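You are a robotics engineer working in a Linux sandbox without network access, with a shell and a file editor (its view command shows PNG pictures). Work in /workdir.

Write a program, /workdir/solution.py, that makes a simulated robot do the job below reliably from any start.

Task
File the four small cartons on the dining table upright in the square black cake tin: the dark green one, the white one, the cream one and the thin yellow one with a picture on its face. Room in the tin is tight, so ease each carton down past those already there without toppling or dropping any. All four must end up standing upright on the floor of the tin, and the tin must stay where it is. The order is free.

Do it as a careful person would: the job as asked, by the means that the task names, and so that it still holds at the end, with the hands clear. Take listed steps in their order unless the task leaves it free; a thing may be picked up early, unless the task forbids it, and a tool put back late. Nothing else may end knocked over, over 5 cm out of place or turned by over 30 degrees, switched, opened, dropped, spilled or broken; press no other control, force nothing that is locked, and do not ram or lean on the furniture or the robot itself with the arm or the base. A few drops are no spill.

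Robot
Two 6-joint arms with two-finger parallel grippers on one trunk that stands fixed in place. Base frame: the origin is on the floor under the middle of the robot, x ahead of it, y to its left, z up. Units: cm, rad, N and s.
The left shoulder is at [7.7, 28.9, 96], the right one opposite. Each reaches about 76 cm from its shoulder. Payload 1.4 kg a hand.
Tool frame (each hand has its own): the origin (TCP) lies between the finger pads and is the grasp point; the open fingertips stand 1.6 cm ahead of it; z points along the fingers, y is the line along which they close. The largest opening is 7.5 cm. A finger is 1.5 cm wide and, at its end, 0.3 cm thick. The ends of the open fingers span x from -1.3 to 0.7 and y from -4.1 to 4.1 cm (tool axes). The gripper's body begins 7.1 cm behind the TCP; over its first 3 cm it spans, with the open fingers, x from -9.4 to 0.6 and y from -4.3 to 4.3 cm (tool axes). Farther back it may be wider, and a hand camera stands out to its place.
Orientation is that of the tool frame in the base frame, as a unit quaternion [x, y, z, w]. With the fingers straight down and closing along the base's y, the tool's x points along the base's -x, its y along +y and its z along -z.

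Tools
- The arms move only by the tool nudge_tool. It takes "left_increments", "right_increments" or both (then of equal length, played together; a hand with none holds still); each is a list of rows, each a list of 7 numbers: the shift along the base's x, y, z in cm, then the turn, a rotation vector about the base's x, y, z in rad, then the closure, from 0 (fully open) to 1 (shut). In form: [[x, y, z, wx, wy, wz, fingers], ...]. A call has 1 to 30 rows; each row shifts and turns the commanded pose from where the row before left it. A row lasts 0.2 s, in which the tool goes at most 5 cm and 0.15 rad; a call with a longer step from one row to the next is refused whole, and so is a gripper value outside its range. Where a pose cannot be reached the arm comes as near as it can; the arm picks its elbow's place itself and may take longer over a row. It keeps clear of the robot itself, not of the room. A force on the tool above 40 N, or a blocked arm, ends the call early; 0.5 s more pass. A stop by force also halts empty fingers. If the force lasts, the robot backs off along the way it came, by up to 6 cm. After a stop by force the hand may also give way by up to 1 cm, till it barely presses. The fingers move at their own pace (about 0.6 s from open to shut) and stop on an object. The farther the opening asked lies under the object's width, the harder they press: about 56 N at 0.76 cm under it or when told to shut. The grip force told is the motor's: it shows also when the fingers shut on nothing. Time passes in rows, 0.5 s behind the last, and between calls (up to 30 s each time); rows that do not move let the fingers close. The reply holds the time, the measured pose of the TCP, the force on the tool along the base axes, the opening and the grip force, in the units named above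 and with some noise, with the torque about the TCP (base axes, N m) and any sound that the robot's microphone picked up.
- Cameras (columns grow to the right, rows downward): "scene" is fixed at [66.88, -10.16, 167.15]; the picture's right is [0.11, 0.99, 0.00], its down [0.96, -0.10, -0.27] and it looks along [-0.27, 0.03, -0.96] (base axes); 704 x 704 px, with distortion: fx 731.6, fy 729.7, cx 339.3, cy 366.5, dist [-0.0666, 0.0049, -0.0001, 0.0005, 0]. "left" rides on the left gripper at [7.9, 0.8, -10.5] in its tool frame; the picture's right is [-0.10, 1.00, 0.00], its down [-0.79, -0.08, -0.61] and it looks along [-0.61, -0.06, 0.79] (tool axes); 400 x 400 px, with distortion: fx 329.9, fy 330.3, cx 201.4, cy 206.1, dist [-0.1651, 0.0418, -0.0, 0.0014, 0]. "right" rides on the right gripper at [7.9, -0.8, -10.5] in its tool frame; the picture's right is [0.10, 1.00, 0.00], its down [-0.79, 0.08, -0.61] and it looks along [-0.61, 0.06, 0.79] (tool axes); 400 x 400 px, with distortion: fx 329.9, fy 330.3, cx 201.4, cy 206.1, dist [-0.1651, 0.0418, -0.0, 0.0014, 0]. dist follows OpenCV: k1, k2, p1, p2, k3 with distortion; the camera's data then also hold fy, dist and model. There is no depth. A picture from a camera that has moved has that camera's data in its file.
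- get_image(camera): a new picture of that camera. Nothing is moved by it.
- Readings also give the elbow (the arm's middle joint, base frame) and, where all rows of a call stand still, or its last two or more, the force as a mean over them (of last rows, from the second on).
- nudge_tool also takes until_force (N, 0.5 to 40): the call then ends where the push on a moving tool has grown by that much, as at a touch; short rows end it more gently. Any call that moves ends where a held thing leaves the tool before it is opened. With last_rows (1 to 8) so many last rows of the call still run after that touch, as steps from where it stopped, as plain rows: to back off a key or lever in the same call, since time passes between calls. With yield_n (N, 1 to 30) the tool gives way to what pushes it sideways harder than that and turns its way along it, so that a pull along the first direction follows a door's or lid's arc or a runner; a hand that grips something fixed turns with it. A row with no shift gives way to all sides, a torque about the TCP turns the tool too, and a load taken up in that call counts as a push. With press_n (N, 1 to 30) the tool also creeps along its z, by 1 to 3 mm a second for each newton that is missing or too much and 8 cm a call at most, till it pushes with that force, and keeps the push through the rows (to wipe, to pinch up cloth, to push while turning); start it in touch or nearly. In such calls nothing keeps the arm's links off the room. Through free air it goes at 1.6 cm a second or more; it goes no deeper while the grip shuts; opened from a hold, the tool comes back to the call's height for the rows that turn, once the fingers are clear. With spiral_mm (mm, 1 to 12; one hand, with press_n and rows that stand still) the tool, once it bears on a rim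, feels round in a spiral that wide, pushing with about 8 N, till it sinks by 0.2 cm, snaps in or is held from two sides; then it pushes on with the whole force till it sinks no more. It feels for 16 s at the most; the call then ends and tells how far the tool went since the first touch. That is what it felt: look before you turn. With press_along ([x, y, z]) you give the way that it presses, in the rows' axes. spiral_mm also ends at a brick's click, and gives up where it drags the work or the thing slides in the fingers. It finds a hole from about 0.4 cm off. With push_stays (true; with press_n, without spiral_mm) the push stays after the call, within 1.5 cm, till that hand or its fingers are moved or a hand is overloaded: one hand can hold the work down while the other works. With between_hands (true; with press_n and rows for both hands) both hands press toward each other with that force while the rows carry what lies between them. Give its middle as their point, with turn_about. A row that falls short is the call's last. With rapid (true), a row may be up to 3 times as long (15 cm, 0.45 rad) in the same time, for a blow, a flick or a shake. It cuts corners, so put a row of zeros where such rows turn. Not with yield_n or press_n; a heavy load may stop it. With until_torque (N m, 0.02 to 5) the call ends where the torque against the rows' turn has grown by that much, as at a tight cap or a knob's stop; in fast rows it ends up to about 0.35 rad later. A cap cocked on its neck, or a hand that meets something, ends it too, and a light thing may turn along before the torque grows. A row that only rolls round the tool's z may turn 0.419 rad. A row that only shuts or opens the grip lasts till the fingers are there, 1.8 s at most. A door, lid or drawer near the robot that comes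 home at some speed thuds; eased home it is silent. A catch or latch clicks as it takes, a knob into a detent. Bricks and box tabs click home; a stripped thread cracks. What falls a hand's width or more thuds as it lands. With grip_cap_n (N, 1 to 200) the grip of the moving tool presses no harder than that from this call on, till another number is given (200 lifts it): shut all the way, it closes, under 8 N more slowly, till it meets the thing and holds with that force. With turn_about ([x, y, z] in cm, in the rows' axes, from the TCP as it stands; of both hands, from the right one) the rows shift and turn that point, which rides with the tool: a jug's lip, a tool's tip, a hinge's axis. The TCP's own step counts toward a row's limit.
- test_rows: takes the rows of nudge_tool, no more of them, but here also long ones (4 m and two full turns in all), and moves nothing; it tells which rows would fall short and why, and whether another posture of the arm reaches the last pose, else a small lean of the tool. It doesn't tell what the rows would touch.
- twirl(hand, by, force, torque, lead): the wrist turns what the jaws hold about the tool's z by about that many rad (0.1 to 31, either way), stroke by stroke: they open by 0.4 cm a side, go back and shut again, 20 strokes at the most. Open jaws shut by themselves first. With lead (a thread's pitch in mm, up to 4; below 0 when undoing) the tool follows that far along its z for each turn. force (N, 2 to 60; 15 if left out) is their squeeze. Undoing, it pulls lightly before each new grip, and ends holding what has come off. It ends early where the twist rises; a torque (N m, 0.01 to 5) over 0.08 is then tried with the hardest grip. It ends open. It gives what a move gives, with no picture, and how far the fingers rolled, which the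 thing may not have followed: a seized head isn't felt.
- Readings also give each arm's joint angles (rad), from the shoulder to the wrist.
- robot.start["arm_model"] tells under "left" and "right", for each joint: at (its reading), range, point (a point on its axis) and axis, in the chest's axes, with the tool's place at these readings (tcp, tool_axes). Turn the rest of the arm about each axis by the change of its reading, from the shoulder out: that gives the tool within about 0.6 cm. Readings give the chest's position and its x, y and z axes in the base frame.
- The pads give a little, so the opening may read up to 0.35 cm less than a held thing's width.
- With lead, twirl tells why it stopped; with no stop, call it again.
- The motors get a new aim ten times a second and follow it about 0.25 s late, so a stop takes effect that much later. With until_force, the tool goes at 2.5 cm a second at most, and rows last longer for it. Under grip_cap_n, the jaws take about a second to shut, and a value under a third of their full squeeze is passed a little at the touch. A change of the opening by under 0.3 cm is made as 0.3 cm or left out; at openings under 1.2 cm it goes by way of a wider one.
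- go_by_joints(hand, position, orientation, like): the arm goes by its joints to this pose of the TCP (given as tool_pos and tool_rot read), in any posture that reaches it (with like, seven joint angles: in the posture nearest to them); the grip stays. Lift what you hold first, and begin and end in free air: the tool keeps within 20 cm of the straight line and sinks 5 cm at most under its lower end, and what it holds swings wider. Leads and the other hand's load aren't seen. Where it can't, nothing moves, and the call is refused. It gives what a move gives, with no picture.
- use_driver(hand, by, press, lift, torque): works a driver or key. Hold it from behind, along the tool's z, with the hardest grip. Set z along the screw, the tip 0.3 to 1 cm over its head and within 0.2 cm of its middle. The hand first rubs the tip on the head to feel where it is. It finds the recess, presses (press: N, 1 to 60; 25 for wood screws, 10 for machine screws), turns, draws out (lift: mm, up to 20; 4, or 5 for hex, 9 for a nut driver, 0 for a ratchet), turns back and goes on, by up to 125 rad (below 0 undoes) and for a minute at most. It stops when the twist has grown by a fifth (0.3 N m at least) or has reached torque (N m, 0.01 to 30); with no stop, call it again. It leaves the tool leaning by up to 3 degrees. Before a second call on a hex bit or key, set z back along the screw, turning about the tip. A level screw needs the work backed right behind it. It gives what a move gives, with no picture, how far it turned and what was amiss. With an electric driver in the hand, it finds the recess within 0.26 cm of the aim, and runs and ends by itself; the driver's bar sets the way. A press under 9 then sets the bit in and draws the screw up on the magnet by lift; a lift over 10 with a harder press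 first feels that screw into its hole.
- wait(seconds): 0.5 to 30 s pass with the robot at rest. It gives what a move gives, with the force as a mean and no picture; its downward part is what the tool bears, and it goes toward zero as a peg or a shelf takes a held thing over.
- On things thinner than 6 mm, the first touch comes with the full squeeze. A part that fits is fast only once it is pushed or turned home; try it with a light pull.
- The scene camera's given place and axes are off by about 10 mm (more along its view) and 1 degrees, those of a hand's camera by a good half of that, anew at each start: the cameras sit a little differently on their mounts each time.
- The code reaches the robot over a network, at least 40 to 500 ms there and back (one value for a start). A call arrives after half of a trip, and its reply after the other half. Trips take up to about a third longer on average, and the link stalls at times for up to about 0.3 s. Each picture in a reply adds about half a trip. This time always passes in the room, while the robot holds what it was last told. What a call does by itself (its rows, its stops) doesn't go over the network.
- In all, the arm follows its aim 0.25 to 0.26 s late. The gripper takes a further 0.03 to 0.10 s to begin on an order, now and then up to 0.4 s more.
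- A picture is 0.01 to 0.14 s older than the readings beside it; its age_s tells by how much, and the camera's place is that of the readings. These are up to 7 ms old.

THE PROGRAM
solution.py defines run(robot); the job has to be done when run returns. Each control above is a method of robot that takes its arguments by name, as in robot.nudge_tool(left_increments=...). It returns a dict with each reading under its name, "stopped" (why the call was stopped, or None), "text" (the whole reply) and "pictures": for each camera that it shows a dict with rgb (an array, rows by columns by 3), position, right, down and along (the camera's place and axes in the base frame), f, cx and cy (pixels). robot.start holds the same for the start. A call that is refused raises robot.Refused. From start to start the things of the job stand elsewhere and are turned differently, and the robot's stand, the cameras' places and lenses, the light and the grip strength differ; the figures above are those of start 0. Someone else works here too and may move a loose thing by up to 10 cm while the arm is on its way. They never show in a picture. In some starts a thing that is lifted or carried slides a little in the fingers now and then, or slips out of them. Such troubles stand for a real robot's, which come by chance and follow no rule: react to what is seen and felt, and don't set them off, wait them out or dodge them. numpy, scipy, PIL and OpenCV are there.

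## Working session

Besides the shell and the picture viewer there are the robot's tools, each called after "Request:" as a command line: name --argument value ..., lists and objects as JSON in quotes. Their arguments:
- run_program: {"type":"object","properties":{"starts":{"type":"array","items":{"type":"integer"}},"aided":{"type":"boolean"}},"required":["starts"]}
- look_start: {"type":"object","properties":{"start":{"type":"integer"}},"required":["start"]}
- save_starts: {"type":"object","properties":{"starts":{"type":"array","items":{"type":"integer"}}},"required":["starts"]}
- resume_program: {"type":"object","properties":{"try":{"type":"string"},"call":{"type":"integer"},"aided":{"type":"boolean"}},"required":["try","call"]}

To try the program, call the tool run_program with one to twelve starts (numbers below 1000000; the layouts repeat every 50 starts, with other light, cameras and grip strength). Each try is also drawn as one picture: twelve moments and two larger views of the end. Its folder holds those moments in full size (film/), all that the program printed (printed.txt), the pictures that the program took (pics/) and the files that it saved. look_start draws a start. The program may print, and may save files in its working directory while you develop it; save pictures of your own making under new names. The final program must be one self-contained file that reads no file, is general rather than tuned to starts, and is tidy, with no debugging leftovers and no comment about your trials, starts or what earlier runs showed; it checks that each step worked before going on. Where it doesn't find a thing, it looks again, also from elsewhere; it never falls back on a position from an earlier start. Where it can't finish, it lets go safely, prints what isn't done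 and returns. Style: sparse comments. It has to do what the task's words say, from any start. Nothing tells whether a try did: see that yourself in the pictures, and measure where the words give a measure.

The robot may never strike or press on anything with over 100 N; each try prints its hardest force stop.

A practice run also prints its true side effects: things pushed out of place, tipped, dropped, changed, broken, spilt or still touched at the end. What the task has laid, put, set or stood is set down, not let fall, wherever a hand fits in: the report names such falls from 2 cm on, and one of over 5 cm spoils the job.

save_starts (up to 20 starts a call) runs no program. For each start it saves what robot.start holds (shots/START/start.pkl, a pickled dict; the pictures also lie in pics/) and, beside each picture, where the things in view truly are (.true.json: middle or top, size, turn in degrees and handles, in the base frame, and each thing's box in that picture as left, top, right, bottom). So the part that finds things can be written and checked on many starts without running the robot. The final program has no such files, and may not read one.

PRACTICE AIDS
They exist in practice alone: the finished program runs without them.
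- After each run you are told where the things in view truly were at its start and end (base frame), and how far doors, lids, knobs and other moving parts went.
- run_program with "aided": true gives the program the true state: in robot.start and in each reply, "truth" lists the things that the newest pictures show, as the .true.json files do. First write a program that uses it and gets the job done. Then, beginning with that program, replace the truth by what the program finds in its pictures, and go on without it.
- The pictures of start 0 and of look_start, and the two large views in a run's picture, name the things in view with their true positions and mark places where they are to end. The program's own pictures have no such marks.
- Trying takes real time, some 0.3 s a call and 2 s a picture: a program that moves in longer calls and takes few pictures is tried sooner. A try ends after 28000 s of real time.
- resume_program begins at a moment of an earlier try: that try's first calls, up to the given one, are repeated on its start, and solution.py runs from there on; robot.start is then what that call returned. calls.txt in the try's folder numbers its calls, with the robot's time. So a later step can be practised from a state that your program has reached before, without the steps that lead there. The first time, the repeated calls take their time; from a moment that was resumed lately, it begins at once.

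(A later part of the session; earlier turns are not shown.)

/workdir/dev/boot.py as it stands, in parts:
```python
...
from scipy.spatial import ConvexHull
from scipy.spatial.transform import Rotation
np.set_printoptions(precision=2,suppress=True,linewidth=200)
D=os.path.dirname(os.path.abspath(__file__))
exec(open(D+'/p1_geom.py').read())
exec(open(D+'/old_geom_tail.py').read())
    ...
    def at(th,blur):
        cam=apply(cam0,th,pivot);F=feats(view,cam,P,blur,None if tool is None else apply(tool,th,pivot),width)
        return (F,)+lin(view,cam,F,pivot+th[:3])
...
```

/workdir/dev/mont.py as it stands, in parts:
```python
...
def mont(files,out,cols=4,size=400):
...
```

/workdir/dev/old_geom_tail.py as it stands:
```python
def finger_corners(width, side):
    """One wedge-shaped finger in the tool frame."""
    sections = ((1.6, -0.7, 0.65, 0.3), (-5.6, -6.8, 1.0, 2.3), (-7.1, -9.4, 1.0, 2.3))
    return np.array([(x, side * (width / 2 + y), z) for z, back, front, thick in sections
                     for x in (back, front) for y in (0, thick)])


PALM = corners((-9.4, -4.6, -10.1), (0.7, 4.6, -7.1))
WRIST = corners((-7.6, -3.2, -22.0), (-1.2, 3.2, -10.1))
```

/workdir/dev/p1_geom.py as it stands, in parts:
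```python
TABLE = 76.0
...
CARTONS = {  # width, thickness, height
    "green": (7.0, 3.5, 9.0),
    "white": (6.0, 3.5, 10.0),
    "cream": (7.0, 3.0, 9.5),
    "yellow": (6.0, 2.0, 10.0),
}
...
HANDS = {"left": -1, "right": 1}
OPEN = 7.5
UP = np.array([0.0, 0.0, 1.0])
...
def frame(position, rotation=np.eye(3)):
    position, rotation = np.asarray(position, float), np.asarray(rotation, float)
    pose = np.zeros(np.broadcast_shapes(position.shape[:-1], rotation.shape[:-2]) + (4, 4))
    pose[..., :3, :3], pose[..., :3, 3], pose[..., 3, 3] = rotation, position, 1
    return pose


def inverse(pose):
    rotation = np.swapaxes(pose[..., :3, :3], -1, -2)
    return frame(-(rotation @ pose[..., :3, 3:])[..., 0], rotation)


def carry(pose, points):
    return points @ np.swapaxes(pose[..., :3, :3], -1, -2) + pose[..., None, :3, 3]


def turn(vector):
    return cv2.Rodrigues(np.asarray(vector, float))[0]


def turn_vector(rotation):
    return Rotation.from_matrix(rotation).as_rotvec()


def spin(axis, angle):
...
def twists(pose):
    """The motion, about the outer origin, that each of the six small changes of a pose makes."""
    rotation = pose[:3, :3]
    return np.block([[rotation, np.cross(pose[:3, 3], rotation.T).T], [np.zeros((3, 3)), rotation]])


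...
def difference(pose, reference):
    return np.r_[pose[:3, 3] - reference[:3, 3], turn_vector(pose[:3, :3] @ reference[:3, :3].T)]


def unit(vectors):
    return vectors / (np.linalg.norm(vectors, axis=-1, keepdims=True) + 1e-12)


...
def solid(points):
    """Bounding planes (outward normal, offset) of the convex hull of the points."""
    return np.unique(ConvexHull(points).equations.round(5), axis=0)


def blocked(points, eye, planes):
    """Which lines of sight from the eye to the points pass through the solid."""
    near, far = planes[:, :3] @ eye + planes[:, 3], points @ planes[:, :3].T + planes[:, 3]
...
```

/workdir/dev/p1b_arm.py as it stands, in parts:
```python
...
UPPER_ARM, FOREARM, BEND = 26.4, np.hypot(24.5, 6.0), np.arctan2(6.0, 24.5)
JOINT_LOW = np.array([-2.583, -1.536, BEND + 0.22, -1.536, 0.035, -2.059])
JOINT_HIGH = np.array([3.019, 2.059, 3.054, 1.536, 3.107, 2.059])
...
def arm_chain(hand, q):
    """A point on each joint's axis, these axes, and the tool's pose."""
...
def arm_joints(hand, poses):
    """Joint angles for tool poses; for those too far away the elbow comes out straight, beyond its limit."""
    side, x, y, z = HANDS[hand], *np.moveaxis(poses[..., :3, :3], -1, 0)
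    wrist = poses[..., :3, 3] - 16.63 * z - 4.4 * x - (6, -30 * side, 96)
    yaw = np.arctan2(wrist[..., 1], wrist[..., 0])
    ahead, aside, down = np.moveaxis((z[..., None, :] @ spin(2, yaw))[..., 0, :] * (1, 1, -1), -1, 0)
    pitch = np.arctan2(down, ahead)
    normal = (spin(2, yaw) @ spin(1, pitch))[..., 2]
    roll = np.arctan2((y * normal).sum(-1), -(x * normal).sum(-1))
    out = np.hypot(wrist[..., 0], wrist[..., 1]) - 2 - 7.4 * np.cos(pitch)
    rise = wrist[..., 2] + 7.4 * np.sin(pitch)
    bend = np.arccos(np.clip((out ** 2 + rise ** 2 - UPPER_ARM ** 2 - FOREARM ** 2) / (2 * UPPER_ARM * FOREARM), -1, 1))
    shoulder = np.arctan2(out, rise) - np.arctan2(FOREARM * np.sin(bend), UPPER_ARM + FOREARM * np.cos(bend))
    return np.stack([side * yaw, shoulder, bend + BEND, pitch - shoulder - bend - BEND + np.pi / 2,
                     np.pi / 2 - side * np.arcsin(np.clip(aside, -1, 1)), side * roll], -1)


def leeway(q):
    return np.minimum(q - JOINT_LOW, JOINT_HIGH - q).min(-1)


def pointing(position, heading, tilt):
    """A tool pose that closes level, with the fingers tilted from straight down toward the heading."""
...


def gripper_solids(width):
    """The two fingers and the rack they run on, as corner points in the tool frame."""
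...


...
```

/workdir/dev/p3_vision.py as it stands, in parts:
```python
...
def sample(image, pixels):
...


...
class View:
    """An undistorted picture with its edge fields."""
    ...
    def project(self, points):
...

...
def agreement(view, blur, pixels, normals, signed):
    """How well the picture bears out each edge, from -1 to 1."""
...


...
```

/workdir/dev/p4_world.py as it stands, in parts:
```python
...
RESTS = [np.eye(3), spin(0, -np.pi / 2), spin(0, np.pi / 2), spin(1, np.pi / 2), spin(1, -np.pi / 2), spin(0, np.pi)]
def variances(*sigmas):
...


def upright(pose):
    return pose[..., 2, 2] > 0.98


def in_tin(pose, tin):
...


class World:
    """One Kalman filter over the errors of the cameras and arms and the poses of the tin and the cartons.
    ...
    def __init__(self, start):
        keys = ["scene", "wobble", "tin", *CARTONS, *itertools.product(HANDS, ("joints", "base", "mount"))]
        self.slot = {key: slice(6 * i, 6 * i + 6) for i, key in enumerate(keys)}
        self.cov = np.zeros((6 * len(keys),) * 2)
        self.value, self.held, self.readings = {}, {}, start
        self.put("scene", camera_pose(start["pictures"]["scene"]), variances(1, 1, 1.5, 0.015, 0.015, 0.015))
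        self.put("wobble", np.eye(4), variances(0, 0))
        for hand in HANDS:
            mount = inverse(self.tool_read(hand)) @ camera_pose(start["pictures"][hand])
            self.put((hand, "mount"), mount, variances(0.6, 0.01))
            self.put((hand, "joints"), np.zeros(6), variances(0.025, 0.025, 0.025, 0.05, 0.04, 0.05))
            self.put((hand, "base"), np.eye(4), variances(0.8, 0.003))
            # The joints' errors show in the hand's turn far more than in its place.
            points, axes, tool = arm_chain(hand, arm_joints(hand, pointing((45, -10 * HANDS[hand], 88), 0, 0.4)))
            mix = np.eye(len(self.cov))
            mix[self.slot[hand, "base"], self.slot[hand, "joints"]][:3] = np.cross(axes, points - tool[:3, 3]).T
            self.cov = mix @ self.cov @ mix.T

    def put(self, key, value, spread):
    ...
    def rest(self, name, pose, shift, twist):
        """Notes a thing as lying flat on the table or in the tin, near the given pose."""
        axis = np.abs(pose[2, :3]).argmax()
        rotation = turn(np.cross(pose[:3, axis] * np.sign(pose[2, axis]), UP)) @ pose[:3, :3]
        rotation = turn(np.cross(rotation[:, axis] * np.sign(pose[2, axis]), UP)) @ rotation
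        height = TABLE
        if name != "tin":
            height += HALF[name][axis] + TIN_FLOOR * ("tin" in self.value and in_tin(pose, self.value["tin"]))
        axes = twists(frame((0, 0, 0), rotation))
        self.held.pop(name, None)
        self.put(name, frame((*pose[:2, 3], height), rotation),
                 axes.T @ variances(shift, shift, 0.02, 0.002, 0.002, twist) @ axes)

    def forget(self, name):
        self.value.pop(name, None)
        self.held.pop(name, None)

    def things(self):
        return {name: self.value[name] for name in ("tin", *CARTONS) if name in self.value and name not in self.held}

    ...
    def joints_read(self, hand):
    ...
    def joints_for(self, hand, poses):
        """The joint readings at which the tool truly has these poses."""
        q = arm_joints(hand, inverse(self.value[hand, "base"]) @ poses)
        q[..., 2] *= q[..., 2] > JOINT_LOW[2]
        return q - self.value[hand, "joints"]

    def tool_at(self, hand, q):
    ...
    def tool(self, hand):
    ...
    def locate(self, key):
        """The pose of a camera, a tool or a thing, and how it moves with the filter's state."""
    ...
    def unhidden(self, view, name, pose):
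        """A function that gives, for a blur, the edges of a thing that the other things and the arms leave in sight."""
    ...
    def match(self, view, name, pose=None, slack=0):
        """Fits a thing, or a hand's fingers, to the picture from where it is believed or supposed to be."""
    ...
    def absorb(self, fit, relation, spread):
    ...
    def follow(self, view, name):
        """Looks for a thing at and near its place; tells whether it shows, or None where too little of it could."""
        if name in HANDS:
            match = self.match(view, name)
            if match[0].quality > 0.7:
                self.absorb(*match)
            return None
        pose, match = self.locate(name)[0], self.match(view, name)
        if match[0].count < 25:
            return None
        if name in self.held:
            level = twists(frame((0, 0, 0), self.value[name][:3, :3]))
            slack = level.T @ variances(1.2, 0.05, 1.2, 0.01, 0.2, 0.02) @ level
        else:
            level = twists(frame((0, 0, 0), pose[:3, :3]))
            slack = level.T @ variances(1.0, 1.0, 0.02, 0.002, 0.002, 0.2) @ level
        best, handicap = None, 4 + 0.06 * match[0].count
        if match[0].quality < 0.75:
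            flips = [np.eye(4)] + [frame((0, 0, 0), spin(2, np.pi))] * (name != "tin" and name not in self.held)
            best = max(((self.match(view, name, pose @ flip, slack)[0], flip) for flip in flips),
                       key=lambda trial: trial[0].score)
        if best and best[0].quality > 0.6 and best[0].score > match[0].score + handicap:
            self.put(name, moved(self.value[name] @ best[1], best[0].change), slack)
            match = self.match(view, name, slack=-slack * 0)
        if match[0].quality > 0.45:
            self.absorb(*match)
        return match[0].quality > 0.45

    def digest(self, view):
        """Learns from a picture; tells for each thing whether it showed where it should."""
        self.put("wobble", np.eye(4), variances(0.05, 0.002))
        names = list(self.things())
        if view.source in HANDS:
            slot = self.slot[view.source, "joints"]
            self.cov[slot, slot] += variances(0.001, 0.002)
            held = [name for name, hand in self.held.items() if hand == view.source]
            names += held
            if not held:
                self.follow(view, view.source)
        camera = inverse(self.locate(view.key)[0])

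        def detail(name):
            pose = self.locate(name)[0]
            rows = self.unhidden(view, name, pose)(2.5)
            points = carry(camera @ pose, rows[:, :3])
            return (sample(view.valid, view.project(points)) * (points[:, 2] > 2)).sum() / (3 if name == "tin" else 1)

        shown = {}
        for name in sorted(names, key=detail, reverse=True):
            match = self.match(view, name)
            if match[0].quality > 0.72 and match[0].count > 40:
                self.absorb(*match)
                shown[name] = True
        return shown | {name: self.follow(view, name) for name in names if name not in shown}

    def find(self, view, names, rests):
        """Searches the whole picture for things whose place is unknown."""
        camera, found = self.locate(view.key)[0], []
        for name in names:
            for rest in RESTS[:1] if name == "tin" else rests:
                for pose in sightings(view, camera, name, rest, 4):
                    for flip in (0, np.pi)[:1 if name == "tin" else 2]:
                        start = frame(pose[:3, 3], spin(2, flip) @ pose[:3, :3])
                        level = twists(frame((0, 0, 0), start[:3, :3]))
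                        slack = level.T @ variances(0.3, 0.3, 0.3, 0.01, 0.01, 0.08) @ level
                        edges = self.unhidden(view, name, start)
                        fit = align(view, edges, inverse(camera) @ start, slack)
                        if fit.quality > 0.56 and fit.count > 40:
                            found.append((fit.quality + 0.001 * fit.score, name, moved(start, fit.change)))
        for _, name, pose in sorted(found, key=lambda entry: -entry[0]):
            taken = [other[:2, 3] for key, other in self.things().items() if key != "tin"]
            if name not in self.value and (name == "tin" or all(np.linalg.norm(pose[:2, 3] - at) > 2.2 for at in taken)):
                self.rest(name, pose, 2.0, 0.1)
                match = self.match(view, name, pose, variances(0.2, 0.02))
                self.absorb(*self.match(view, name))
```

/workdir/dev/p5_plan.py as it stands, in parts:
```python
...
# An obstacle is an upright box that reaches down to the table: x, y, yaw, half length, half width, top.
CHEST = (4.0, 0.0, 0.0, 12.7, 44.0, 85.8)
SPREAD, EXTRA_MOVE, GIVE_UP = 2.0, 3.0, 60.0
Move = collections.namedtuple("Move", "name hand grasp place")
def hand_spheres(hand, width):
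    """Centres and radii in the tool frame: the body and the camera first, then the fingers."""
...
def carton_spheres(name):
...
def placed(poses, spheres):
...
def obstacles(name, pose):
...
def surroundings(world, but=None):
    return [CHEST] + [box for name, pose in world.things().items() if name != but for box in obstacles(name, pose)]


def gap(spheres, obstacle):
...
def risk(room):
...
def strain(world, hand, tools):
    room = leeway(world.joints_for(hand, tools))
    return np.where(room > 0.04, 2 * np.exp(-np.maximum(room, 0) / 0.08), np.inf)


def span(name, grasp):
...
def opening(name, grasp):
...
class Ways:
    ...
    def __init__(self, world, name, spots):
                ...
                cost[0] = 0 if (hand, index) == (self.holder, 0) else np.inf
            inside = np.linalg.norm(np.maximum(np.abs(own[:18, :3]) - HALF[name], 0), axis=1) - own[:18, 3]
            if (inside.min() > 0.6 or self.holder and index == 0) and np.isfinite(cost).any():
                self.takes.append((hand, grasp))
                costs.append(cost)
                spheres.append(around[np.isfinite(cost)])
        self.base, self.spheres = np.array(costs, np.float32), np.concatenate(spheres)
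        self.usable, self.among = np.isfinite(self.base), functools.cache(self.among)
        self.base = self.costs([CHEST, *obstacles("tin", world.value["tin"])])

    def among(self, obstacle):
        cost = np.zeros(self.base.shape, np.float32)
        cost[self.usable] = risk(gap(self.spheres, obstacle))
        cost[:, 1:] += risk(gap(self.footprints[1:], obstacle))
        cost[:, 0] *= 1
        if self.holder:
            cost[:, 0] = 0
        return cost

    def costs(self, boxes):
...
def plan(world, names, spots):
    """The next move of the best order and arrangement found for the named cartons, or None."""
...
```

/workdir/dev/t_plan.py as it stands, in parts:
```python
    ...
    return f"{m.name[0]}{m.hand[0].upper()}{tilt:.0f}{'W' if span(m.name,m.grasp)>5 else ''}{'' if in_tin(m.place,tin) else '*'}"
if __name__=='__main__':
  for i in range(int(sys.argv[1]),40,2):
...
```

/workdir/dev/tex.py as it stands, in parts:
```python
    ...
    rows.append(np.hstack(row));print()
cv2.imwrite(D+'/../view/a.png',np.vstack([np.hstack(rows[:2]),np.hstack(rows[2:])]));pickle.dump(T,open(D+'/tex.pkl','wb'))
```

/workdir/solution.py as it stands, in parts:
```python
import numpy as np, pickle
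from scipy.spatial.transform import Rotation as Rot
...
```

```bash
cd /workdir/dev; df -h /workdir | tail -1; python3 - <<'E'
s=open('p5_plan.py').read()
s=s.replace('''CHEST = (4.0, 0.0, 0.0, 12.7, 44.0, 85.8)
''','''TRUNK = [(4, 0, 0, 12.7, 44, 85.8), (0, 0, 0, 4, 4, 200), (6, 30, 0, 7, 7, 104), (6, -30, 0, 7, 7, 104)]
''').replace("return [CHEST] + [box","return TRUNK + [box").replace('self.costs([CHEST, *obstacles("tin", world.value["tin"])])','self.costs(TRUNK + obstacles("tin", world.value["tin"]))').replace("        cost[:, 0] *= 1\n","")
s+='''

def raised(pose, height):
    return frame((0, 0, height)) @ pose


def bearing(hand, position):
    return np.arctan2(position[1] + 30 * HANDS[hand], position[0] - 6)


def route(world, hand, goal, least):
    """Tool poses that lead from above the tool to at least `least` above the goal, or None where there is no way."""
    start, share, rng = world.tool(hand), np.linspace(0, 1, 25), np.random.default_rng(0)
    held = [name for name, holder in world.held.items() if holder == hand]
    spheres = np.vstack([hand_spheres(hand, world.width(hand))] +
                        [placed(world.value[name], carton_spheres(name)) for name in held])
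    headings = []
    for pose in (start, goal):
        radial = bearing(hand, pose[:3, 3])
        headings.append(radial + (np.arctan2(-pose[0, 1], pose[1, 1]) - radial + np.pi) % (2 * np.pi) - np.pi)
    swing = headings[1] - headings[0]
    rest = turn_vector(spin(2, -swing) @ goal[:3, :3] @ start[:3, :3].T)
    turns = spin(2, share * swing) @ Rotation.from_rotvec(np.outer(share, rest)).as_matrix() @ start[:3, :3]

    def tried(shapes):
        first = start[:3, 3] + np.maximum(shapes[:, None, :1], 0) * UP
        last = goal[:3, 3] + np.maximum(shapes[:, None, 1:2], least) * UP
        bulge = np.sin(np.pi * share)[:, None] * shapes[:, None, 2:]
        poses = frame(first + share[:, None] * (last - first) + bulge, turns)
        around = placed(poses, spheres)
        rooms = [gap(around, box).min(1) for box in surroundings(world)]
        rooms.append((around[..., 2] - around[..., 3]).min((1, 2)) - TABLE)
        tight = leeway(world.joints_for(hand, poses)).min(1)
        length = np.linalg.norm(np.diff(poses[..., :3, 3], axis=1), axis=2).sum(1)
        length += (first - start[:3, 3])[:, 0, 2] + (last - goal[:3, 3])[:, 0, 2]
        cost = 0.03 * length + 3 * np.exp(((1 if held else 2) - np.array(rooms)) / 0.7).sum(0)
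        cost += 2 * np.exp(-np.maximum(tight, 0) / 0.06) + 100 * ((tight < 0.01) | (np.min(rooms, 0) < 0.6))
        return shapes[cost.argmin()], poses[cost.argmin()], cost.min()

    best = tried(rng.normal((7, 7, 0, 0, 1), (6, 6, 5, 5, 3), (160, 5)))
    for scatter in (2.5, 1.2):
        best = tried(best[0] + rng.normal(0, scatter, (60, 5)) * (np.arange(60) > 0)[:, None])
    return best[1] if best[2] < 100 else None


def viewpoint(world, hand, target, aside):
    """A tool pose, well above things, from which the hand's camera sees the target; None if there is none."""
    heading, tilt, distance = np.reshape(np.meshgrid(np.linspace(-1, 1, 11), np.linspace(0, 0.7, 8),
                                                     np.arange(20, 42, 3)), (3, -1))
    turns = pointing(np.zeros(3), bearing(hand, target) + heading, tilt)[:, :3, :3]
    eyes = target - turns @ unit(np.array([-0.42, 0, 0.91])) * distance[:, None]
    poses = frame(eyes - turns @ world.value[hand, "mount"][:3, 3], turns)
    around = placed(poses, hand_spheres(hand, OPEN))
    room = np.min([gap(around, box) for box in TRUNK] + [(around[..., 2] - around[..., 3]).min(1) - TABLE - 10], 0)
    cost = 3 * strain(world, hand, poses) + risk(room - 4) + 2 * (heading - aside) ** 2 + ((distance - 26) / 12) ** 2
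    return poses[cost.argmin()] if np.isfinite(cost.min()) else None
'''
open('p5_plan.py','w').write(s)
s=open('p4_world.py').read()
s=s.replace('''    def forget(self, name):''','''    def grip(self, name, hand):
        """Notes a carton as held: squared up and centred between the fingers."""
        pose = inverse(self.tool(hand)) @ self.value[name]
        axis = np.abs(pose[1, :3]).argmax()
        rotation = Rotation.align_vectors([(0, np.sign(pose[1, axis]), 0)], [pose[:3, axis]])[0].as_matrix()
        self.held[name] = hand
        self.put(name, frame(pose[:3, 3] * (1, 0, 1), rotation @ pose[:3, :3]), variances(0, 0))
        self.loosen(name, variances(0.1, 0.05, 0.1, 0.01, 0.02, 0.01))

    def loosen(self, name, spread):
        """Adds doubt, given along the axes of the frame that a thing's pose is kept in."""
        self.cov[self.slot[name], self.slot[name]] += own_axes(self.value[name], spread)

    def forget(self, name):''')
s=s.replace('''def upright(pose):''','''def own_axes(pose, spread):
    axes = twists(frame((0, 0, 0), pose[:3, :3]))
    return axes.T @ spread @ axes


def upright(pose):''')
s=s.replace('''        rotation = turn(np.cross(pose[:3, axis] * np.sign(pose[2, axis]), UP)) @ pose[:3, :3]
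        rotation = turn(np.cross(rotation[:, axis] * np.sign(pose[2, axis]), UP)) @ rotation
''','''        rotation = Rotation.align_vectors([UP * np.sign(pose[2, axis])], [pose[:3, axis]])[0].as_matrix() @ pose[:3, :3]
''')
s=s.replace('''        axes = twists(frame((0, 0, 0), rotation))
        self.held.pop(name, None)
        self.put(name, frame((*pose[:2, 3], height), rotation),
                 axes.T @ variances(shift, shift, 0.02, 0.002, 0.002, twist) @ axes)
''','''        self.held.pop(name, None)
        self.put(name, frame((*pose[:2, 3], height), rotation), variances(0, 0))
        self.loosen(name, variances(shift, shift, 0.02, 0.002, 0.002, twist))
''')
a=s.index("        if name in self.held:\n            level");b=s.index("        best, handicap")
s=s[:a]+'''        slack = own_axes(self.value[name], variances(1.2, 0.05, 1.2, 0.01, 0.2, 0.02) if name in self.held else
                         variances(1.0, 1.0, 0.02, 0.002, 0.002, 0.2))
'''+s[b:]
s=s.replace("match = self.match(view, name, slack=-slack * 0)","match = self.match(view, name)\n            log(f'   loose {name} {best[0].change.round(2)} flip {best[1][0, 0] < 0} q {best[0].quality:.2f}')  # DEV")
s=s.replace('''                        level = twists(frame((0, 0, 0), start[:3, :3]))
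                        slack = level.T @ variances(0.3, 0.3, 0.3, 0.01, 0.01, 0.08) @ level
''','''                        slack = own_axes(start, variances(0.3, 0.3, 0.3, 0.01, 0.01, 0.08))
''')
s=s.replace("def find(self, view, names, rests):","def find(self, view, rests, least):").replace('''        for name in names:
            for rest in RESTS''','''        for name in self.unknown():
            for rest in RESTS''').replace("fit.quality > 0.56 and","fit.quality > least and")
s=s.replace("                match = self.match(view, name, pose, variances(0.2, 0.02))\n","                log(f'   found {name} {_:.2f} at {pose[:3, 3].round(1)} up {pose[2, :3].round(1)}')  # DEV\n")
s=s.replace('''    def things(self):''','''    def unknown(self):
        return [name for name in ("tin", *CARTONS) if name not in self.value]

    def things(self):''')
s=s.replace('''            names += held
''','''            names += held
            for name in held:
                self.loosen(name, variances(0.15, 0.01, 0.15, 0.002, 0.03, 0.002))
''')
s=s.replace('''                self.absorb(*match)
                shown[name] = True
''','''                self.absorb(*match)
                shown[name] = True
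                self.notes[name] = match[0]  # DEV
''').replace('''        if match[0].quality > 0.45:
            self.absorb''','''        self.notes[name] = match[0]  # DEV
        if match[0].quality > 0.45:
            self.absorb''').replace('''            if match[0].quality > 0.7:
''','''            self.notes["fingers"] = match[0]  # DEV
            if match[0].quality > 0.7:
''').replace('''        names = list(self.things())
''','''        names = list(self.things())
        self.notes = {}  # DEV
''')
open('p4_world.py','w').write(s)
s=open('boot.py').read()
if 'def log' not in s: s=s.replace("exec(open(D+'/p1_geom.py').read())","def log(*a): print(*a)\nexec(open(D+'/p1_geom.py').read())")
s=s.replace("import numpy","import numpy").replace("from scipy.spatial.transform import Rotation","from scipy.spatial.transform import Rotation,Slerp")
open('boot.py','w').write(s)
E
cat > p6_exec.py <<'E'
# ---------------------------------------------------------------- doing the job

GRIP_FORCE = 10
FAST, CARRYING, SLOW = 2.6, 1.6, 0.45  # cm a row


class Setback(Exception):
    """A step didn't work out; the job goes on from a fresh look."""


class Job:
    def __init__(self, robot):
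        self.robot, self.world = robot, World(robot.start)
        self.closure = {hand: 0.0 for hand in HANDS}
        self.parked, self.surveyed, self.spots = set(), set(), []
        for hand in HANDS:
            self.world.digest(View(robot.start["pictures"][hand], hand))

    # Moving

    def send(self, hand, steps, **options):
        rows = [[*map(float, step), self.closure[hand]] for step in steps]
        for first in range(0, len(rows), 30):
            try:
                reply = self.robot.nudge_tool(**{hand + "_increments": rows[first:first + 30]}, **options)
            except self.robot.Refused as refusal:
                raise Setback(f"a move was refused: {refusal}")
            self.world.readings = reply
            self.parked.discard(hand)
            for name, holder in list(self.world.held.items()):
                if holder == hand and self.closure[hand] == 1 and not self.holds(hand, name):
                    self.world.forget(name)
                    raise Setback(f"the {name} carton slipped out")
            if reply["stopped"] or any("out of reach" in key for key in reply):
                log(reply["text"])  # DEV
                raise Setback(f"the {hand} arm stopped short")

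    def holds(self, hand, name):
        return abs(self.world.width(hand) + 0.1 - span(name, inverse(self.world.value[name]))) < 0.5

    def follow(self, hand, poses, pace):
        """Leads the tool from where it is through true poses, starting and ending gently."""
        world = self.world
        aims = np.array([arm_chain(hand, q)[2] for q in [world.joints_read(hand), *world.joints_for(hand, poses)]])
        changes = np.array([difference(b, a) for a, b in zip(aims, aims[1:])])
        rows = np.hypot(np.linalg.norm(changes[:, :3], axis=1), 20 * np.linalg.norm(changes[:, 3:], axis=1)) / pace
        marks = np.r_[0, np.cumsum(rows + 1e-6)]
        count = int(marks[-1]) + 1 + 3 * (marks[-1] > 3)
        speeds = np.minimum(np.minimum(np.arange(count), np.arange(count)[::-1]) + 1, 3)
        times = np.minimum(np.r_[0, np.cumsum(speeds)] / speeds.sum() * marks[-1], marks[-1])
        path = frame(np.column_stack([np.interp(times, marks, axis) for axis in aims[:, :3, 3].T]),
                     Slerp(marks, Rotation.from_matrix(aims[:, :3, :3]))(times).as_matrix())
        self.send(hand, [difference(b, a) for a, b in zip(path, path[1:])])

    def glide(self, hand, goal, pace):
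        if leeway(self.world.joints_for(hand, goal)) < -0.02:
            raise Setback(f"a pose is beyond the {hand} arm")
        self.follow(hand, goal[None], pace)

    def settle(self, hand, goal, pace, across=0.15, upward=0.3):
        """Goes to a pose and makes up for what the soft joints leave undone."""
        for attempt in range(6):
            error = np.abs(difference(goal, self.world.tool(hand)))
            if (error < (across, across, upward, 0.02, 0.02, 0.02)).all():
                break
            self.glide(hand, goal, pace)
        log(f"   settle {attempt} {difference(self.world.tool(hand), goal) * [1, 1, 1, 57, 57, 57]}")  # DEV

    def rise(self, hand, height, pace):
        self.glide(hand, raised(self.world.tool(hand), height), pace)

    def travel(self, hand, goal, least=0, pace=FAST):
        """Rises as far as needed and crosses to above the goal; returns the pose aimed at."""
        for other in HANDS:
            if other != hand and hand not in self.parked | {self.parking}:
                pass
        poses = route(self.world, hand, goal, least)
        if poses is None:
            raise Setback(f"the {hand} hand has no clear way")
        log(f"   route {hand} up {poses[0, 2, 3] - self.world.tool(hand)[2, 3]:.1f} to {poses[-1, :3, 3]} (+{poses[-1, 2, 3] - goal[2, 3]:.1f})")  # DEV
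        for _ in range(2):
            if poses[0, 2, 3] - self.world.tool(hand)[2, 3] > 0.7:
                self.glide(hand, poses[0], min(pace, CARRYING))
        self.follow(hand, poses[1:], pace)
        return poses[-1]

    def open(self, hand, width):
        self.closure[hand] = float(np.clip(1 - width / OPEN, 0, 1))
        if abs(self.world.width(hand) - width) > 0.1:
            self.send(hand, np.zeros((2, 6)))

    def park(self, hand):
        if hand not in self.parked:
            self.travel(hand, pointing((30, -44 * HANDS[hand], 102), -0.5 * HANDS[hand], 0.5))
            self.open(hand, OPEN)
            self.parked.add(hand)

    def work_with(self, hand):
        for other in HANDS:
            if other != hand:
                self.park(other)

    # Looking

    def look(self, camera):
        view = View(self.robot.get_image(camera=camera)["pictures"][camera], camera)
        shown = self.world.digest(view)
        log(f"  look {camera} #{PICS[0]} t={self.world.readings['t']:.0f} " + " ".join(f"{n[0]}{f.quality * 100:.0f}/{f.count}({np.linalg.norm(f.change[:3]):.1f},{57 * np.linalg.norm(f.change[3:]):.0f})" + "!" * (shown.get(n) is False) for n, f in self.world.notes.items()))  # DEV
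        return view, shown

    def look_from(self, hand, target, aside):
        pose = viewpoint(self.world, hand, target, aside)
        if pose is None:
            return None
        self.work_with(hand)
        self.travel(hand, pose)
        return self.look(hand)

    def update(self, view, shown):
        for name in shown:
            if shown[name] is False and name not in self.world.held:
                self.world.forget(name)
        self.world.find(view, RESTS[:1], 0.68)
        self.world.find(view, RESTS, 0.58)

    def take_stock(self):
        """Finds everything anew with the arms out of the way, and with the hands' cameras if need be."""
        for hand in HANDS:
            self.park(hand)
        self.update(*self.look("scene"))
        stations = (("left", (40, 10)), ("right", (50, -15)), ("left", (60, 5)), ("right", (65, -25)),
                    ("left", (35, 25)), ("right", (40, 0)))
        for hand, target in stations:
            if self.world.unknown():
                seen = self.look_from(hand, np.array([*target, TABLE + 4]), 0)
                if seen:
                    self.world.find(seen[0], RESTS, 0.62)
                    self.update(*self.look("scene"))
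        if "tin" not in self.world.value:
            raise Setback("the tin can't be found")
        if not self.spots:
            tin = self.world.value["tin"]
            self.spots = [pose[:2, 3] + share * (tin[:2, 3] - pose[:2, 3]) for pose in self.world.things().values()
                          if not in_tin(pose, tin) for share in (0.1, 0.35)]

    def survey(self, hand, name):
        """Looks from two sides, which tells how the arm truly stands to the things."""
        target = (self.world.value["tin"][:3, 3] + self.world.value[name][:3, 3]) / 2
        for aside in (-0.5 * HANDS[hand], 0.5 * HANDS[hand]):
            seen = self.look_from(hand, target, aside)
            if seen:
                self.expect(seen[1])
        self.surveyed.add(hand)

    def expect(self, shown):
        """Makes sure by the fixed camera that what a hand's camera missed is still in its place."""
        missed = [name for name in shown if shown[name] is False and name not in self.world.held]
        if missed:
            again = self.look("scene")[1]
            gone = [name for name in missed if again[name] is False]
            for name in gone:
                self.world.forget(name)
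            if gone:
                raise Setback(f"the {gone[0]} one isn't where it was")

    # Handling

    def pick(self, move):
        name, hand, world = move.name, move.hand, self.world
        planned, width = world.value[name], opening(name, move.grasp)
        snug = width - span(name, move.grasp) < 1
        self.work_with(hand)
        self.travel(hand, planned @ move.grasp, 7.5)
        self.open(hand, width)
        for height in (7.5, 4.5, 0):
            for attempt in range(4):
                goal = raised(world.value[name] @ move.grasp, height)
                self.settle(hand, goal, CARRYING if height > 5 else SLOW, 0.5 if height > 5 else 0.07 if snug else 0.2,
                            0.6 if height > 5 else 0.3)
                if height == 4.5 and not snug:
                    break
                shown = self.look(hand)[1]
                if shown[name] is False:
                    world.forget(name)
                    raise Setback(f"the {name} carton isn't where it was")
                self.expect(shown)
                change = difference(world.value[name], planned)
                if np.linalg.norm(change[:2]) > 1.5 or 0.2 < abs(change[5]) < 3:
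                    raise Setback(f"the {name} carton has been moved")
                if abs(change[5]) > 3:
                    move = move._replace(grasp=frame((0, 0, 0), spin(2, np.pi)) @ move.grasp,
                                         place=move.place @ frame((0, 0, 0), spin(2, np.pi)))
                    planned = world.value[name]
                off = (inverse(world.tool(hand)) @ raised(world.value[name] @ move.grasp, height))[:3, 3]
                log(f"   off {height} {off}")  # DEV
                if height > 5 or abs(off[1]) < (0.1 if snug and height else 0.35) and np.linalg.norm(off) < 0.8:
                    break
        self.closure[hand] = 1.0
        self.send(hand, np.zeros((3, 6)), grip_cap_n=GRIP_FORCE)
        log(f"   shut {world.width(hand)} {world.readings[hand + '_grasp_force']}")  # DEV
        world.grip(name, hand)
        if not self.holds(hand, name):
            world.forget(name)
            raise Setback(f"the {name} carton wasn't gripped")
        self.rise(hand, 2.5, SLOW)
        return move._replace(grasp=inverse(world.value[name]))

    def stance(self, move):
        return move.place @ inverse(self.world.value[move.name])

    def suits(self, move):
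        """Whether the carton, as it now sits in the fingers, can still be set down as planned."""
        goal = self.stance(move)
        around = placed(goal, hand_spheres(move.hand, opening(move.name, move.grasp)))
        room = min(gap(around, box) for box in surroundings(self.world))
        outline = placed(move.place, carton_spheres(move.name))
        room = min(room, *(gap(outline, box) for box in surroundings(self.world)))
        return room > 0.2 and leeway(self.world.joints_for(move.hand, goal)) > 0.02

    def place(self, move):
        name, hand, world = move.name, move.hand, self.world
        tin = world.value["tin"]
        for _ in range(3):
            self.travel(hand, self.stance(move), 3, CARRYING)
            self.expect(self.look(hand)[1])
            move, tin = move._replace(place=world.value["tin"] @ inverse(tin) @ move.place), world.value["tin"]
            log(f"   in hand {difference(world.value[name], inverse(move.grasp)) * [1, 1, 1, 57, 57, 57]} w {world.width(hand)}")  # DEV
            if self.suits(move):
                break
            move = plan(world, self.to_do(), self.spots)
            if move is None:
                raise Setback(f"there is no place for the {name} carton")
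        height = max(world.tool(hand)[2, 3] - self.stance(move)[2, 3], 3)
        self.settle(hand, raised(self.stance(move), height), SLOW, 0.2, 0.8)
        self.settle(hand, raised(self.stance(move), 1.5), 0.8, 0.25, 0.5)
        self.look(hand)
        log(f"   in hand {difference(world.value[name], inverse(move.grasp)) * [1, 1, 1, 57, 57, 57]} w {world.width(hand)}")  # DEV
        move = move._replace(place=world.value["tin"] @ inverse(tin) @ move.place)
        self.settle(hand, raised(self.stance(move), 1), SLOW)
        self.touch_down(hand, self.stance(move))
        self.release(hand, name)

    def touch_down(self, hand, goal):
        """Lowers the carton until the hand no longer follows."""
        self.glide(hand, goal, 0.3)
        for _ in range(4):
            before = self.world.tool(hand)[2, 3]
            self.send(hand, [(0, 0, -0.15, 0, 0, 0)] * 2)
            log(f"   down {before - goal[2, 3]:.2f} -> {self.world.tool(hand)[2, 3] - goal[2, 3]:.2f} F {self.world.readings[hand + '_ft_force']}")  # DEV
            if before - self.world.tool(hand)[2, 3] < 0.1 and before - goal[2, 3] < 0.3:
                break

    def release(self, hand, name):
        world = self.world
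        pose = world.locate(name)[0]
        log(f"   release at {(inverse(world.value['tin']) @ pose)[:3, 3]} lean {np.degrees(pose[2, :2])}")  # DEV
        self.open(hand, opening(name, inverse(world.value[name])))
        world.rest(name, pose, 0.25, 0.04)
        self.rise(hand, 5.5, SLOW)
        shown = self.look(hand)[1]
        if shown[name] is False:
            raise Setback(f"the {name} carton doesn't stand where it was put")

    def to_do(self):
        things = self.world.things()
        return [name for name in CARTONS if name in self.world.value and
                not (name in things and upright(things[name]) and in_tin(things[name], things["tin"]))]

    def step(self):
        """Makes the next move; returns False when none is left."""
        move = plan(self.world, self.to_do(), self.spots) if self.to_do() else None
        if move is None:
            return False
        log(f"MOVE {move.name} {move.hand} tilt {np.degrees(np.arctan2(-(move.place @ move.grasp)[2, 0], -(move.place @ move.grasp)[2, 2])):.0f} span {span(move.name, move.grasp)} to {(inverse(self.world.value['tin']) @ move.place)[:3, 3]} cost {plan.last[0]:.1f}")  # DEV
        if move.hand not in self.surveyed:
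            self.survey(move.hand, move.name)
            return True
        self.place(move if self.world.held else self.pick(move))
        return True

    def recover(self):
        """Frees each empty hand from what it stands among."""
        for hand in HANDS:
            if hand not in self.parked and hand not in self.world.held.values():
                if self.closure[hand] == 1:
                    self.open(hand, min(OPEN, self.world.width(hand) + SPREAD))
                height = TABLE + 15 - self.world.tool(hand)[2, 3]
                if height > 1:
                    self.rise(hand, min(height, 6), SLOW)


def run(robot):
    job = Job(robot)
    for _ in range(10):
        try:
            job.recover()
            job.take_stock()
            moves = 0
            while moves < 16 and job.step():
                moves += 1
            if not moves:
                break
        except Setback as setback:
            print("Setback:", setback)
    left = job.to_do() + job.world.unknown()
    print("Not filed: " + ", ".join(left) if left else "All four cartons stand in the tin.")
E
python3 - <<'E'
s=open('/workdir/dev/p6_exec.py').read()
s=s.replace('''        for other in HANDS:
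            if other != hand and hand not in self.parked | {self.parking}:
                pass
''','')
open('/workdir/dev/p6_exec.py','w').write(s)
E
cat > build.py <<'E'
import sys,os
D=os.path.dirname(os.path.abspath(__file__))
final='final' in sys.argv
head=open(D+'/p0_head.py').read()
parts=[open(f'{D}/{p}.py').read().strip('\n') for p in['p1_geom','p1b_arm','p2_print','p3_vision','p3b_fit','p4_world','p5_plan','p6_exec']]
s=head.rstrip('\n')+'\n\n'+'\n\n\n'.join(parts)+'\n'
if final:
    s=''.join(l for l in s.splitlines(True) if not l.rstrip().endswith('# DEV'))
else:
    s+=open(D+'/p9_dev.py').read()
open(D+'/../solution.py','w').write(s);print(len(s.splitlines()),'lines')
E
cat > p0_head.py <<'E'
"""Files four cartons upright in a cake tin. Lengths are in cm, poses are 4 x 4 matrices."""
import base64
import collections
import functools
import itertools
import zlib

import cv2
import numpy as np
from scipy.spatial import ConvexHull
from scipy.spatial.transform import Rotation, Slerp
E
cat > p9_dev.py <<'E'


import pickle, traceback
np.set_printoptions(precision=2, suppress=True, linewidth=200)
PICS, LINES, TAPE = [0], [], []
def log(*a): LINES.append(" ".join(map(str, a)))
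_print = print
def print(*a): log(*a); _print(*a)
class Tap:
    def __init__(s, r): s.r, s.start, s.Refused = r, r.start, r.Refused
    def __getattr__(s, k):
        def call(**kw):
            o = getattr(s.r, k)(**kw)
            PICS[0] += k == "get_image"
            TAPE.append((k, kw, o))
            return o
        return call
_run = run
def run(robot):
    PICS[0] = 0; LINES.clear(); TAPE.clear()
    try:
        _run(Tap(robot))
    except Exception:
        print(traceback.format_exc())
    open("log.txt", "w").write("\n".join(LINES) + "\n")
    pickle.dump((robot.start, TAPE), open("tape.pkl", "wb"))
E
python3 build.py
```

```text
/dev/vda        252G  1.9G   80G   3% /
1304 lines
```

Request:
run_program --starts '[50]'

```text
start 50: the program ran to its end; ended at 118 s after 52 calls; force stops 0; side effects: bay leaves1 is still touched; picture: runs/005_start50/film.png
truly, at the start (base frame, cm): box of stock cubes middle [44.0, -14.7, 80.5], turned -144.0 degrees; cake tin1 top [59.0, -3.4, 76.4], turned 152.0 degrees; box of bay leaves middle [42.3, 4.2, 81.0], turned -27.0 degrees; box of dried yeast middle [52.8, -19.4, 80.7], turned -60.0 degrees; box of cake candles middle [29.6, 4.5, 81.0], turned -82.0 degrees; napkin middle [20.9, 28.3, 76.1], its own corners [[42.2, 30.9, 76.2], [20.0, 48.3, 76.4], [1.6, 26.3, 76.1], [23.6, 8.9, 76.1]], 100% lying open; square cake tin middle [59.0, -3.4, 78.2], turned 152.0 degrees; apple middle [50.3, 40.4, 79.1], turned 135.0 degrees; apple middle [61.0, 39.4, 79.2], turned 136.0 degrees
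truly, at the end (base frame, cm): box of stock cubes middle [44.0, -14.7, 80.5], turned -144.0 degrees; cake tin1 top [59.0, -3.4, 76.4], turned 152.0 degrees; box of bay leaves middle [59.8, -0.4, 91.2], turned -28.0 degrees; box of dried yeast middle [52.8, -19.4, 80.7], turned -60.0 degrees; box of cake candles middle [55.2, 3.2, 81.4], turned -117.0 degrees; square cake tin middle [59.0, -3.4, 78.2], turned 152.0 degrees; fruit bowl middle [77.8, 21.2, 79.1], turned 135.0 degrees; pepper mill middle [92.6, 0.7, 85.0], turned 135.0 degrees; salt shaker middle [94.0, -9.2, 80.4], turned 135.0 degrees; right dining table drawer middle [83.7, -16.4, 64.4], slid to 0.0 (shut 0.0, open 60.5); apple middle [61.0, 39.4, 79.2], turned 136.0 degrees; apple middle [50.3, 40.4, 79.1], turned 135.0 degrees
truly, parts that move: right dining table drawer slides from 0 (shut) to 605 (open) mm: 0 at the start, 0 to 0 on the way, 0 at the end
Setback: a pose is beyond the left arm
Setback: the left hand has no clear way
Setback: the left hand has no clear way
Setback: the left hand has no clear way
Setback: the left hand has no clear way
Setback: the left hand has no clear way
Setback: the left hand has no clear way
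Setback: the left hand has no clear way
Setback: the left hand has no clear way
Setback: the left hand has no clear way
Not filed: green, white, cream
```

```bash
cd /workdir; wc -l dev/p[0-9]*.py | tail -12; cat runs/005_start50/log.txt | cut -c1-170
```

```text
   11 dev/p0_head.py
   90 dev/p1_geom.py
   65 dev/p1b_arm.py
   55 dev/p2_print.py
  140 dev/p3_vision.py
  101 dev/p3b_fit.py
  246 dev/p4_world.py
  252 dev/p5_plan.py
  303 dev/p6_exec.py
   26 dev/p9_dev.py
 1289 total
   route left up 0.0 to [ 30.    44.   103.54] (+1.5)
   route right up 0.0 to [ 30.   -44.   103.16] (+1.2)
  look scene #1 t=8 
   found tin 1.11 at [57.6 -4.4 77.1] up [-0.  0.  1.]
   found green 0.96 at [ 42.3 -15.6  80.6] up [ 0. -0.  1.]
   found yellow 0.96 at [27.4  4.2 81. ] up [ 0. -0.  1.]
   found cream 0.94 at [ 51.4 -20.5  80.8] up [ 0. -0.  1.]
   found white 0.93 at [40.5  3.9 81. ] up [-0. -0.  1.]
MOVE yellow right tilt 40 span 2.0 to [4.5 6.5 5.4] cost 2.5
   route right up 0.0 to [34.82 -2.08 94.04] (+0.0)
  look right #2 t=21 f80/132(0.0,0) w88/261(1.6,2) g87/294(0.2,1) y87/63(0.0,0) t62/254(0.1,0)
   route right up 0.0 to [38.8  -7.7  94.06] (+0.0)
  look right #3 t=25 f87/133(0.0,0) w89/247(0.1,0) y83/134(0.0,0) g87/42(0.1,0) t66/197(0.1,0)
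MOVE yellow right tilt 40 span 2.0 to [4.5 6.5 5.4] cost 2.5
   route right up 0.0 to [29.06  4.07 91.3 ] (+7.5)
   settle 0 [ 0.05 -0.17 -0.19 -0.67  0.1   0.13]
  look right #4 t=32 f74/143(0.0,0) y89/131(0.3,0)
   off 7.5 [-0.5  -0.04 -0.04]
   settle 2 [ 0.01 -0.1  -0.17  0.07 -0.02  0.02]
   settle 1 [-0.08  0.18  0.22  0.34 -0.1   0.14]
   loose yellow [ 0.78  0.06  0.02  0.01 -0.01 -0.  ] flip True q 0.81
  look right #5 t=39 f80/143(0.0,0) y83/165(0.0,0)
   off 0 [-0.31 -0.01  0.51]
   shut 1.9 13.3
   route right up 7.9 to [54.63  2.72 93.17] (+8.9)
  look right #6 t=53 y88/170(0.0,0)
   in hand [-0.04  0.   -0.01  0.07 -0.16 -0.11] w 1.9
   settle 2 [-0.14 -0.15 -0.8  -0.56  0.81 -0.2 ]
   settle 1 [-0.    0.01  0.13 -0.15 -0.03 -0.28]
  look right #7 t=59 y90/168(0.1,0) t73/205(0.4,0)
   in hand [-0.    0.   -0.05  0.02 -0.26 -0.1 ] w 1.9
   settle 3 [ 0.02 -0.07 -0.2   0.05  0.17 -0.16]
   down 0.30 -> 0.16 F [-1.7, -0.4, 1.3]
   down 0.16 -> 0.24 F [0.0, -0.5, 2.7]
   release at [4.9  6.27 5.63] lean [ 0.7  -0.37]
  look right #8 t=71 f70/143(0.0,0) t65/170(0.2,0) y69/156(0.3,0)
MOVE white left tilt 40 span 3.5 to [3.83 0.   5.4 ] cost 1.5
   route right up 5.1 to [ 30.   -44.   103.18] (+1.2)
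   route left up 0.0 to [39.67  1.48 94.69] (+0.0)
  look left #9 t=88 f81/123(0.0,0) g89/258(2.7,6) w95/190(0.1,1) y75/147(0.4,1) c78/50(0.2,1) t68/275(0.1,0)
   route left up 0.0 to [43.75  8.61 94.71] (+0.0)
  look left #10 t=91 f72/123(0.0,0) w85/251(0.1,0) g77/94(0.1,0) y79/114(0.1,0) c81/115(0.1,0) t63/346(0.1,0)
MOVE white left tilt 40 span 3.5 to [3.83 0.   5.4 ] cost 1.5
   route left up 0.0 to [41.94  4.29 91.3 ] (+7.5)
   settle 1 [ 0.04 -0.04 -0.09 -0.04  0.01 -0.07]
   loose yellow [ 0.17 -0.09  0.01  0.    0.   -0.01] flip True q 0.86
  look left #11 t=97 f70/123(0.0,0) g88/233(0.4,0) w95/151(0.1,0) c78/89(0.0,0) t71/263(0.1,0) y85/213(0.0,0)
   off 7.5 [-0.22 -0.01 -0.24]
   settle 2 [-0.07 -0.07 -0.04 -0.03  0.03  0.29]
   settle 1 [ 0.04  0.06 -0.12  0.06  0.06  0.27]
  look left #12 t=105 f65/123(0.0,0) w76/210(0.3,0) g88/187(0.3,0) t80/121(0.1,1) y66/37(0.1,0)
   off 0 [-0.07 -0.02 -0.21]
   shut 3.4 12.1
   route left up 6.0 to [60.62  0.03 93.5 ] (+9.5)
  look left #13 t=118 w77/221(0.3,1) t21/91(0.2,0)
   in hand [-0.3  -0.01  0.01  0.18  0.35 -0.25] w 3.4
Setback: a pose is beyond the left arm
Setback: the left hand has no clear way
Setback: the left hand has no clear way
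Setback: the left hand has no clear way
Setback: the left hand has no clear way
Setback: the left hand has no clear way
Setback: the left hand has no clear way
Setback: the left hand has no clear way
Setback: the left hand has no clear way
Setback: the left hand has no clear way
Not filed: green, white, cream
```

```bash
cd /workdir/dev; python3 - <<'E'
s=open('p1b_arm.py').read()
s=s.replace("BEND + 0.22","BEND + 0.05")
s=s.replace('''"""Joint angles for tool poses; for those too far away the elbow comes out straight, beyond its limit."""''','''"""Joint angles for tool poses, and the reach that is left to spare."""''')
s=s.replace('''    return np.stack([side * yaw, shoulder, bend + BEND, pitch - shoulder - bend - BEND + np.pi / 2,
                     np.pi / 2 - side * np.arcsin(np.clip(aside, -1, 1)), side * roll], -1)


def leeway(q):
    return np.minimum(q - JOINT_LOW, JOINT_HIGH - q).min(-1)
''','''    q = np.stack([side * yaw, shoulder, bend + BEND, pitch - shoulder - bend - BEND + np.pi / 2,
                  np.pi / 2 - side * np.arcsin(np.clip(aside, -1, 1)), side * roll], -1)
    return q, UPPER_ARM + FOREARM - np.hypot(out, rise)
''')
open('p1b_arm.py','w').write(s)
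s=open('p4_world.py').read()
s=s.replace("arm_joints(hand, pointing((45, -10 * HANDS[hand], 88), 0, 0.4)))","arm_joints(hand, pointing((45, -10 * HANDS[hand], 88), 0, 0.4))[0])")
s=s.replace('''        q = arm_joints(hand, inverse(self.value[hand, "base"]) @ poses)
        q[..., 2] *= q[..., 2] > JOINT_LOW[2]
        return q - self.value[hand, "joints"]
''','''        return arm_joints(hand, inverse(self.value[hand, "base"]) @ poses)[0] - self.value[hand, "joints"]

    def leeway(self, hand, poses):
        """How far the poses are from the joints' ends, in radians; a cm of spare reach counts as 0.06."""
        q, spare = arm_joints(hand, inverse(self.value[hand, "base"]) @ poses)
        q = q - self.value[hand, "joints"]
        room = np.minimum(q - JOINT_LOW, JOINT_HIGH - q).min(-1)
        return np.minimum(room, 0.06 * (spare - 0.3))
''')
s=s.replace("        return match[0].quality > 0.45\n","        return bool(match[0].quality > 0.45)\n")
open('p4_world.py','w').write(s)
s=open('p5_plan.py').read()
s=s.replace("leeway(world.joints_for(hand, tools))","world.leeway(hand, tools)")
a=s.index("        rooms = [gap(around, box).min(1)");b=s.index("        return shapes[cost.argmin()]")
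s=s[:a]+'''        rooms, tight = rooms_at(poses).min(2), world.leeway(hand, poses).min(1)
        length = np.linalg.norm(np.diff(poses[..., :3, 3], axis=1), axis=2).sum(1)
        length += (first - start[:3, 3])[:, 0, 2] + (last - goal[:3, 3])[:, 0, 2]
        cost = 0.03 * length + 3 * np.exp(((1 if held else 2) - rooms) / 0.7).sum(0) + 2 * np.exp(-tight / 0.06)
        cost += 1000 * ((tight < least_leeway) | (rooms.min(0) < least_room))
'''+s[b:]
s=s.replace("        around = placed(poses, spheres)\n        rooms, tight","        rooms, tight")
s=s.replace('''    def tried(shapes):
''','''    def rooms_at(poses):
        around = placed(poses, spheres)
        above_table = (around[..., 2] - around[..., 3]).min(-1) - TABLE
        return np.array([gap(around, box) for box in surroundings(world)] + [above_table])

    least_leeway = min(0.01, world.leeway(hand, start) - 0.01)
    least_room = min(0.6, rooms_at(start).min() - 0.05)

    def tried(shapes):
''').replace("best[2] < 100 else","best[2] < 1000 else")
open('p5_plan.py','w').write(s)
s=open('p6_exec.py').read()
s=s.replace("leeway(self.world.joints_for(hand, goal)) < -0.02","self.world.leeway(hand, goal) < -0.02").replace("leeway(self.world.joints_for(move.hand, goal)) > 0.02","self.world.leeway(move.hand, goal) > 0.02")
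s=s.replace('''        view = View(self.robot.get_image(camera=camera)["pictures"][camera], camera)
''','''        view = View(self.robot.get_image(camera=camera)["pictures"][camera], camera)
        SNAPS.append(pickle.dumps({k: v for k, v in vars(self.world).items() if k != "notes"}))  # DEV
''')
open('p6_exec.py','w').write(s)
s=open('p9_dev.py').read()
s=s.replace("PICS, LINES, TAPE = [0], [], []","PICS, LINES, TAPE, SNAPS = [0], [], [], []").replace("TAPE.clear()","TAPE.clear(); SNAPS.clear()").replace("(robot.start, TAPE)","(robot.start, TAPE, SNAPS)")
open('p9_dev.py','w').write(s)
E
cat > show.py <<'E'
from boot import *
import sys,mont
def load(run):
    f=glob.glob(f'{D}/../runs/{run}*/tape.pkl')[0];start,tape,snaps=pickle.load(open(f,'rb'))
    return start,[(kw['camera'],o) for k,kw,o in tape if k=='get_image'],snaps
def world_at(snaps,k):
    W=World.__new__(World);vars(W).update(pickle.loads(snaps[k-1]));return W
def overlay(W,v,z=1.5,gamma=0.7,crop=None):
    im=np.clip(v.image@np.linalg.inv(OPPONENT.T),0,255);im=(255*(im/255)**gamma).astype(np.uint8)[:,:,::-1];im=cv2.resize(im,None,fx=z,fy=z,interpolation=cv2.INTER_CUBIC)
    cam=W.locate(v.key)[0]
    for n in [x for x in('tin',*CARTONS) if x in W.value]+[v.source]*(v.source in HANDS):
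        pose=W.locate(n)[0];rows=W.unhidden(v,n,pose)(0.9);rel=inverse(cam)@pose;pts=carry(rel,rows[:,:3]);k=(pts[:,2]>2)&(sample(v.valid,v.project(pts))>.99)
        if v.source in HANDS and n not in HANDS:
            for part in gripper_solids(W.width(v.source)): k&=~blocked(pts,np.zeros(3),solid(carry(inverse(W.value[v.key]),part)))
        rows,pts=rows[k],pts[k]
        if not len(rows): continue
        uv=v.project(pts);t=unit(v.project(pts+0.01*rows[:,3:6]@rel[:3,:3].T)-uv);a=agreement(v,0.9,uv,t[:,::-1]*(1,-1),rows[:,6]>0)
        for p,x in zip(uv,a): cv2.circle(im,tuple(int(round(c)) for c in((p+.5)*z-.5)*16),14,(255,60,0) if x>.4 else(0,0,255),-1,cv2.LINE_AA,4)
    return im
if __name__=='__main__':
    start,pics,snaps=load(sys.argv[1]);ims=[]
    for a in sys.argv[2:]:
        k=int(a.rstrip('br'));cam,o=pics[k-1];v=View(o['pictures'][cam],cam);W=world_at(snaps,k)
        if a[-1] not in'br':
            sh=W.digest(v);print(k,cam,{n:(round(float(f.quality),2),f.count,f.change.round(2).tolist()) for n,f in W.notes.items() if f.count},sh)
        ims.append(overlay(W,v) if a[-1]!='r' else o['pictures'][cam]['rgb'][...,::-1].copy());cv2.putText(ims[-1],a,(5,22),0,.8,(0,255,255),2)
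    n=len(ims);mont.mont(ims,D+'/../view/a.png',min(n,2 if n in(2,4) else 3),648 if n in(1,2,4) else 480)
E
python3 build.py
```

```text
1312 lines
```

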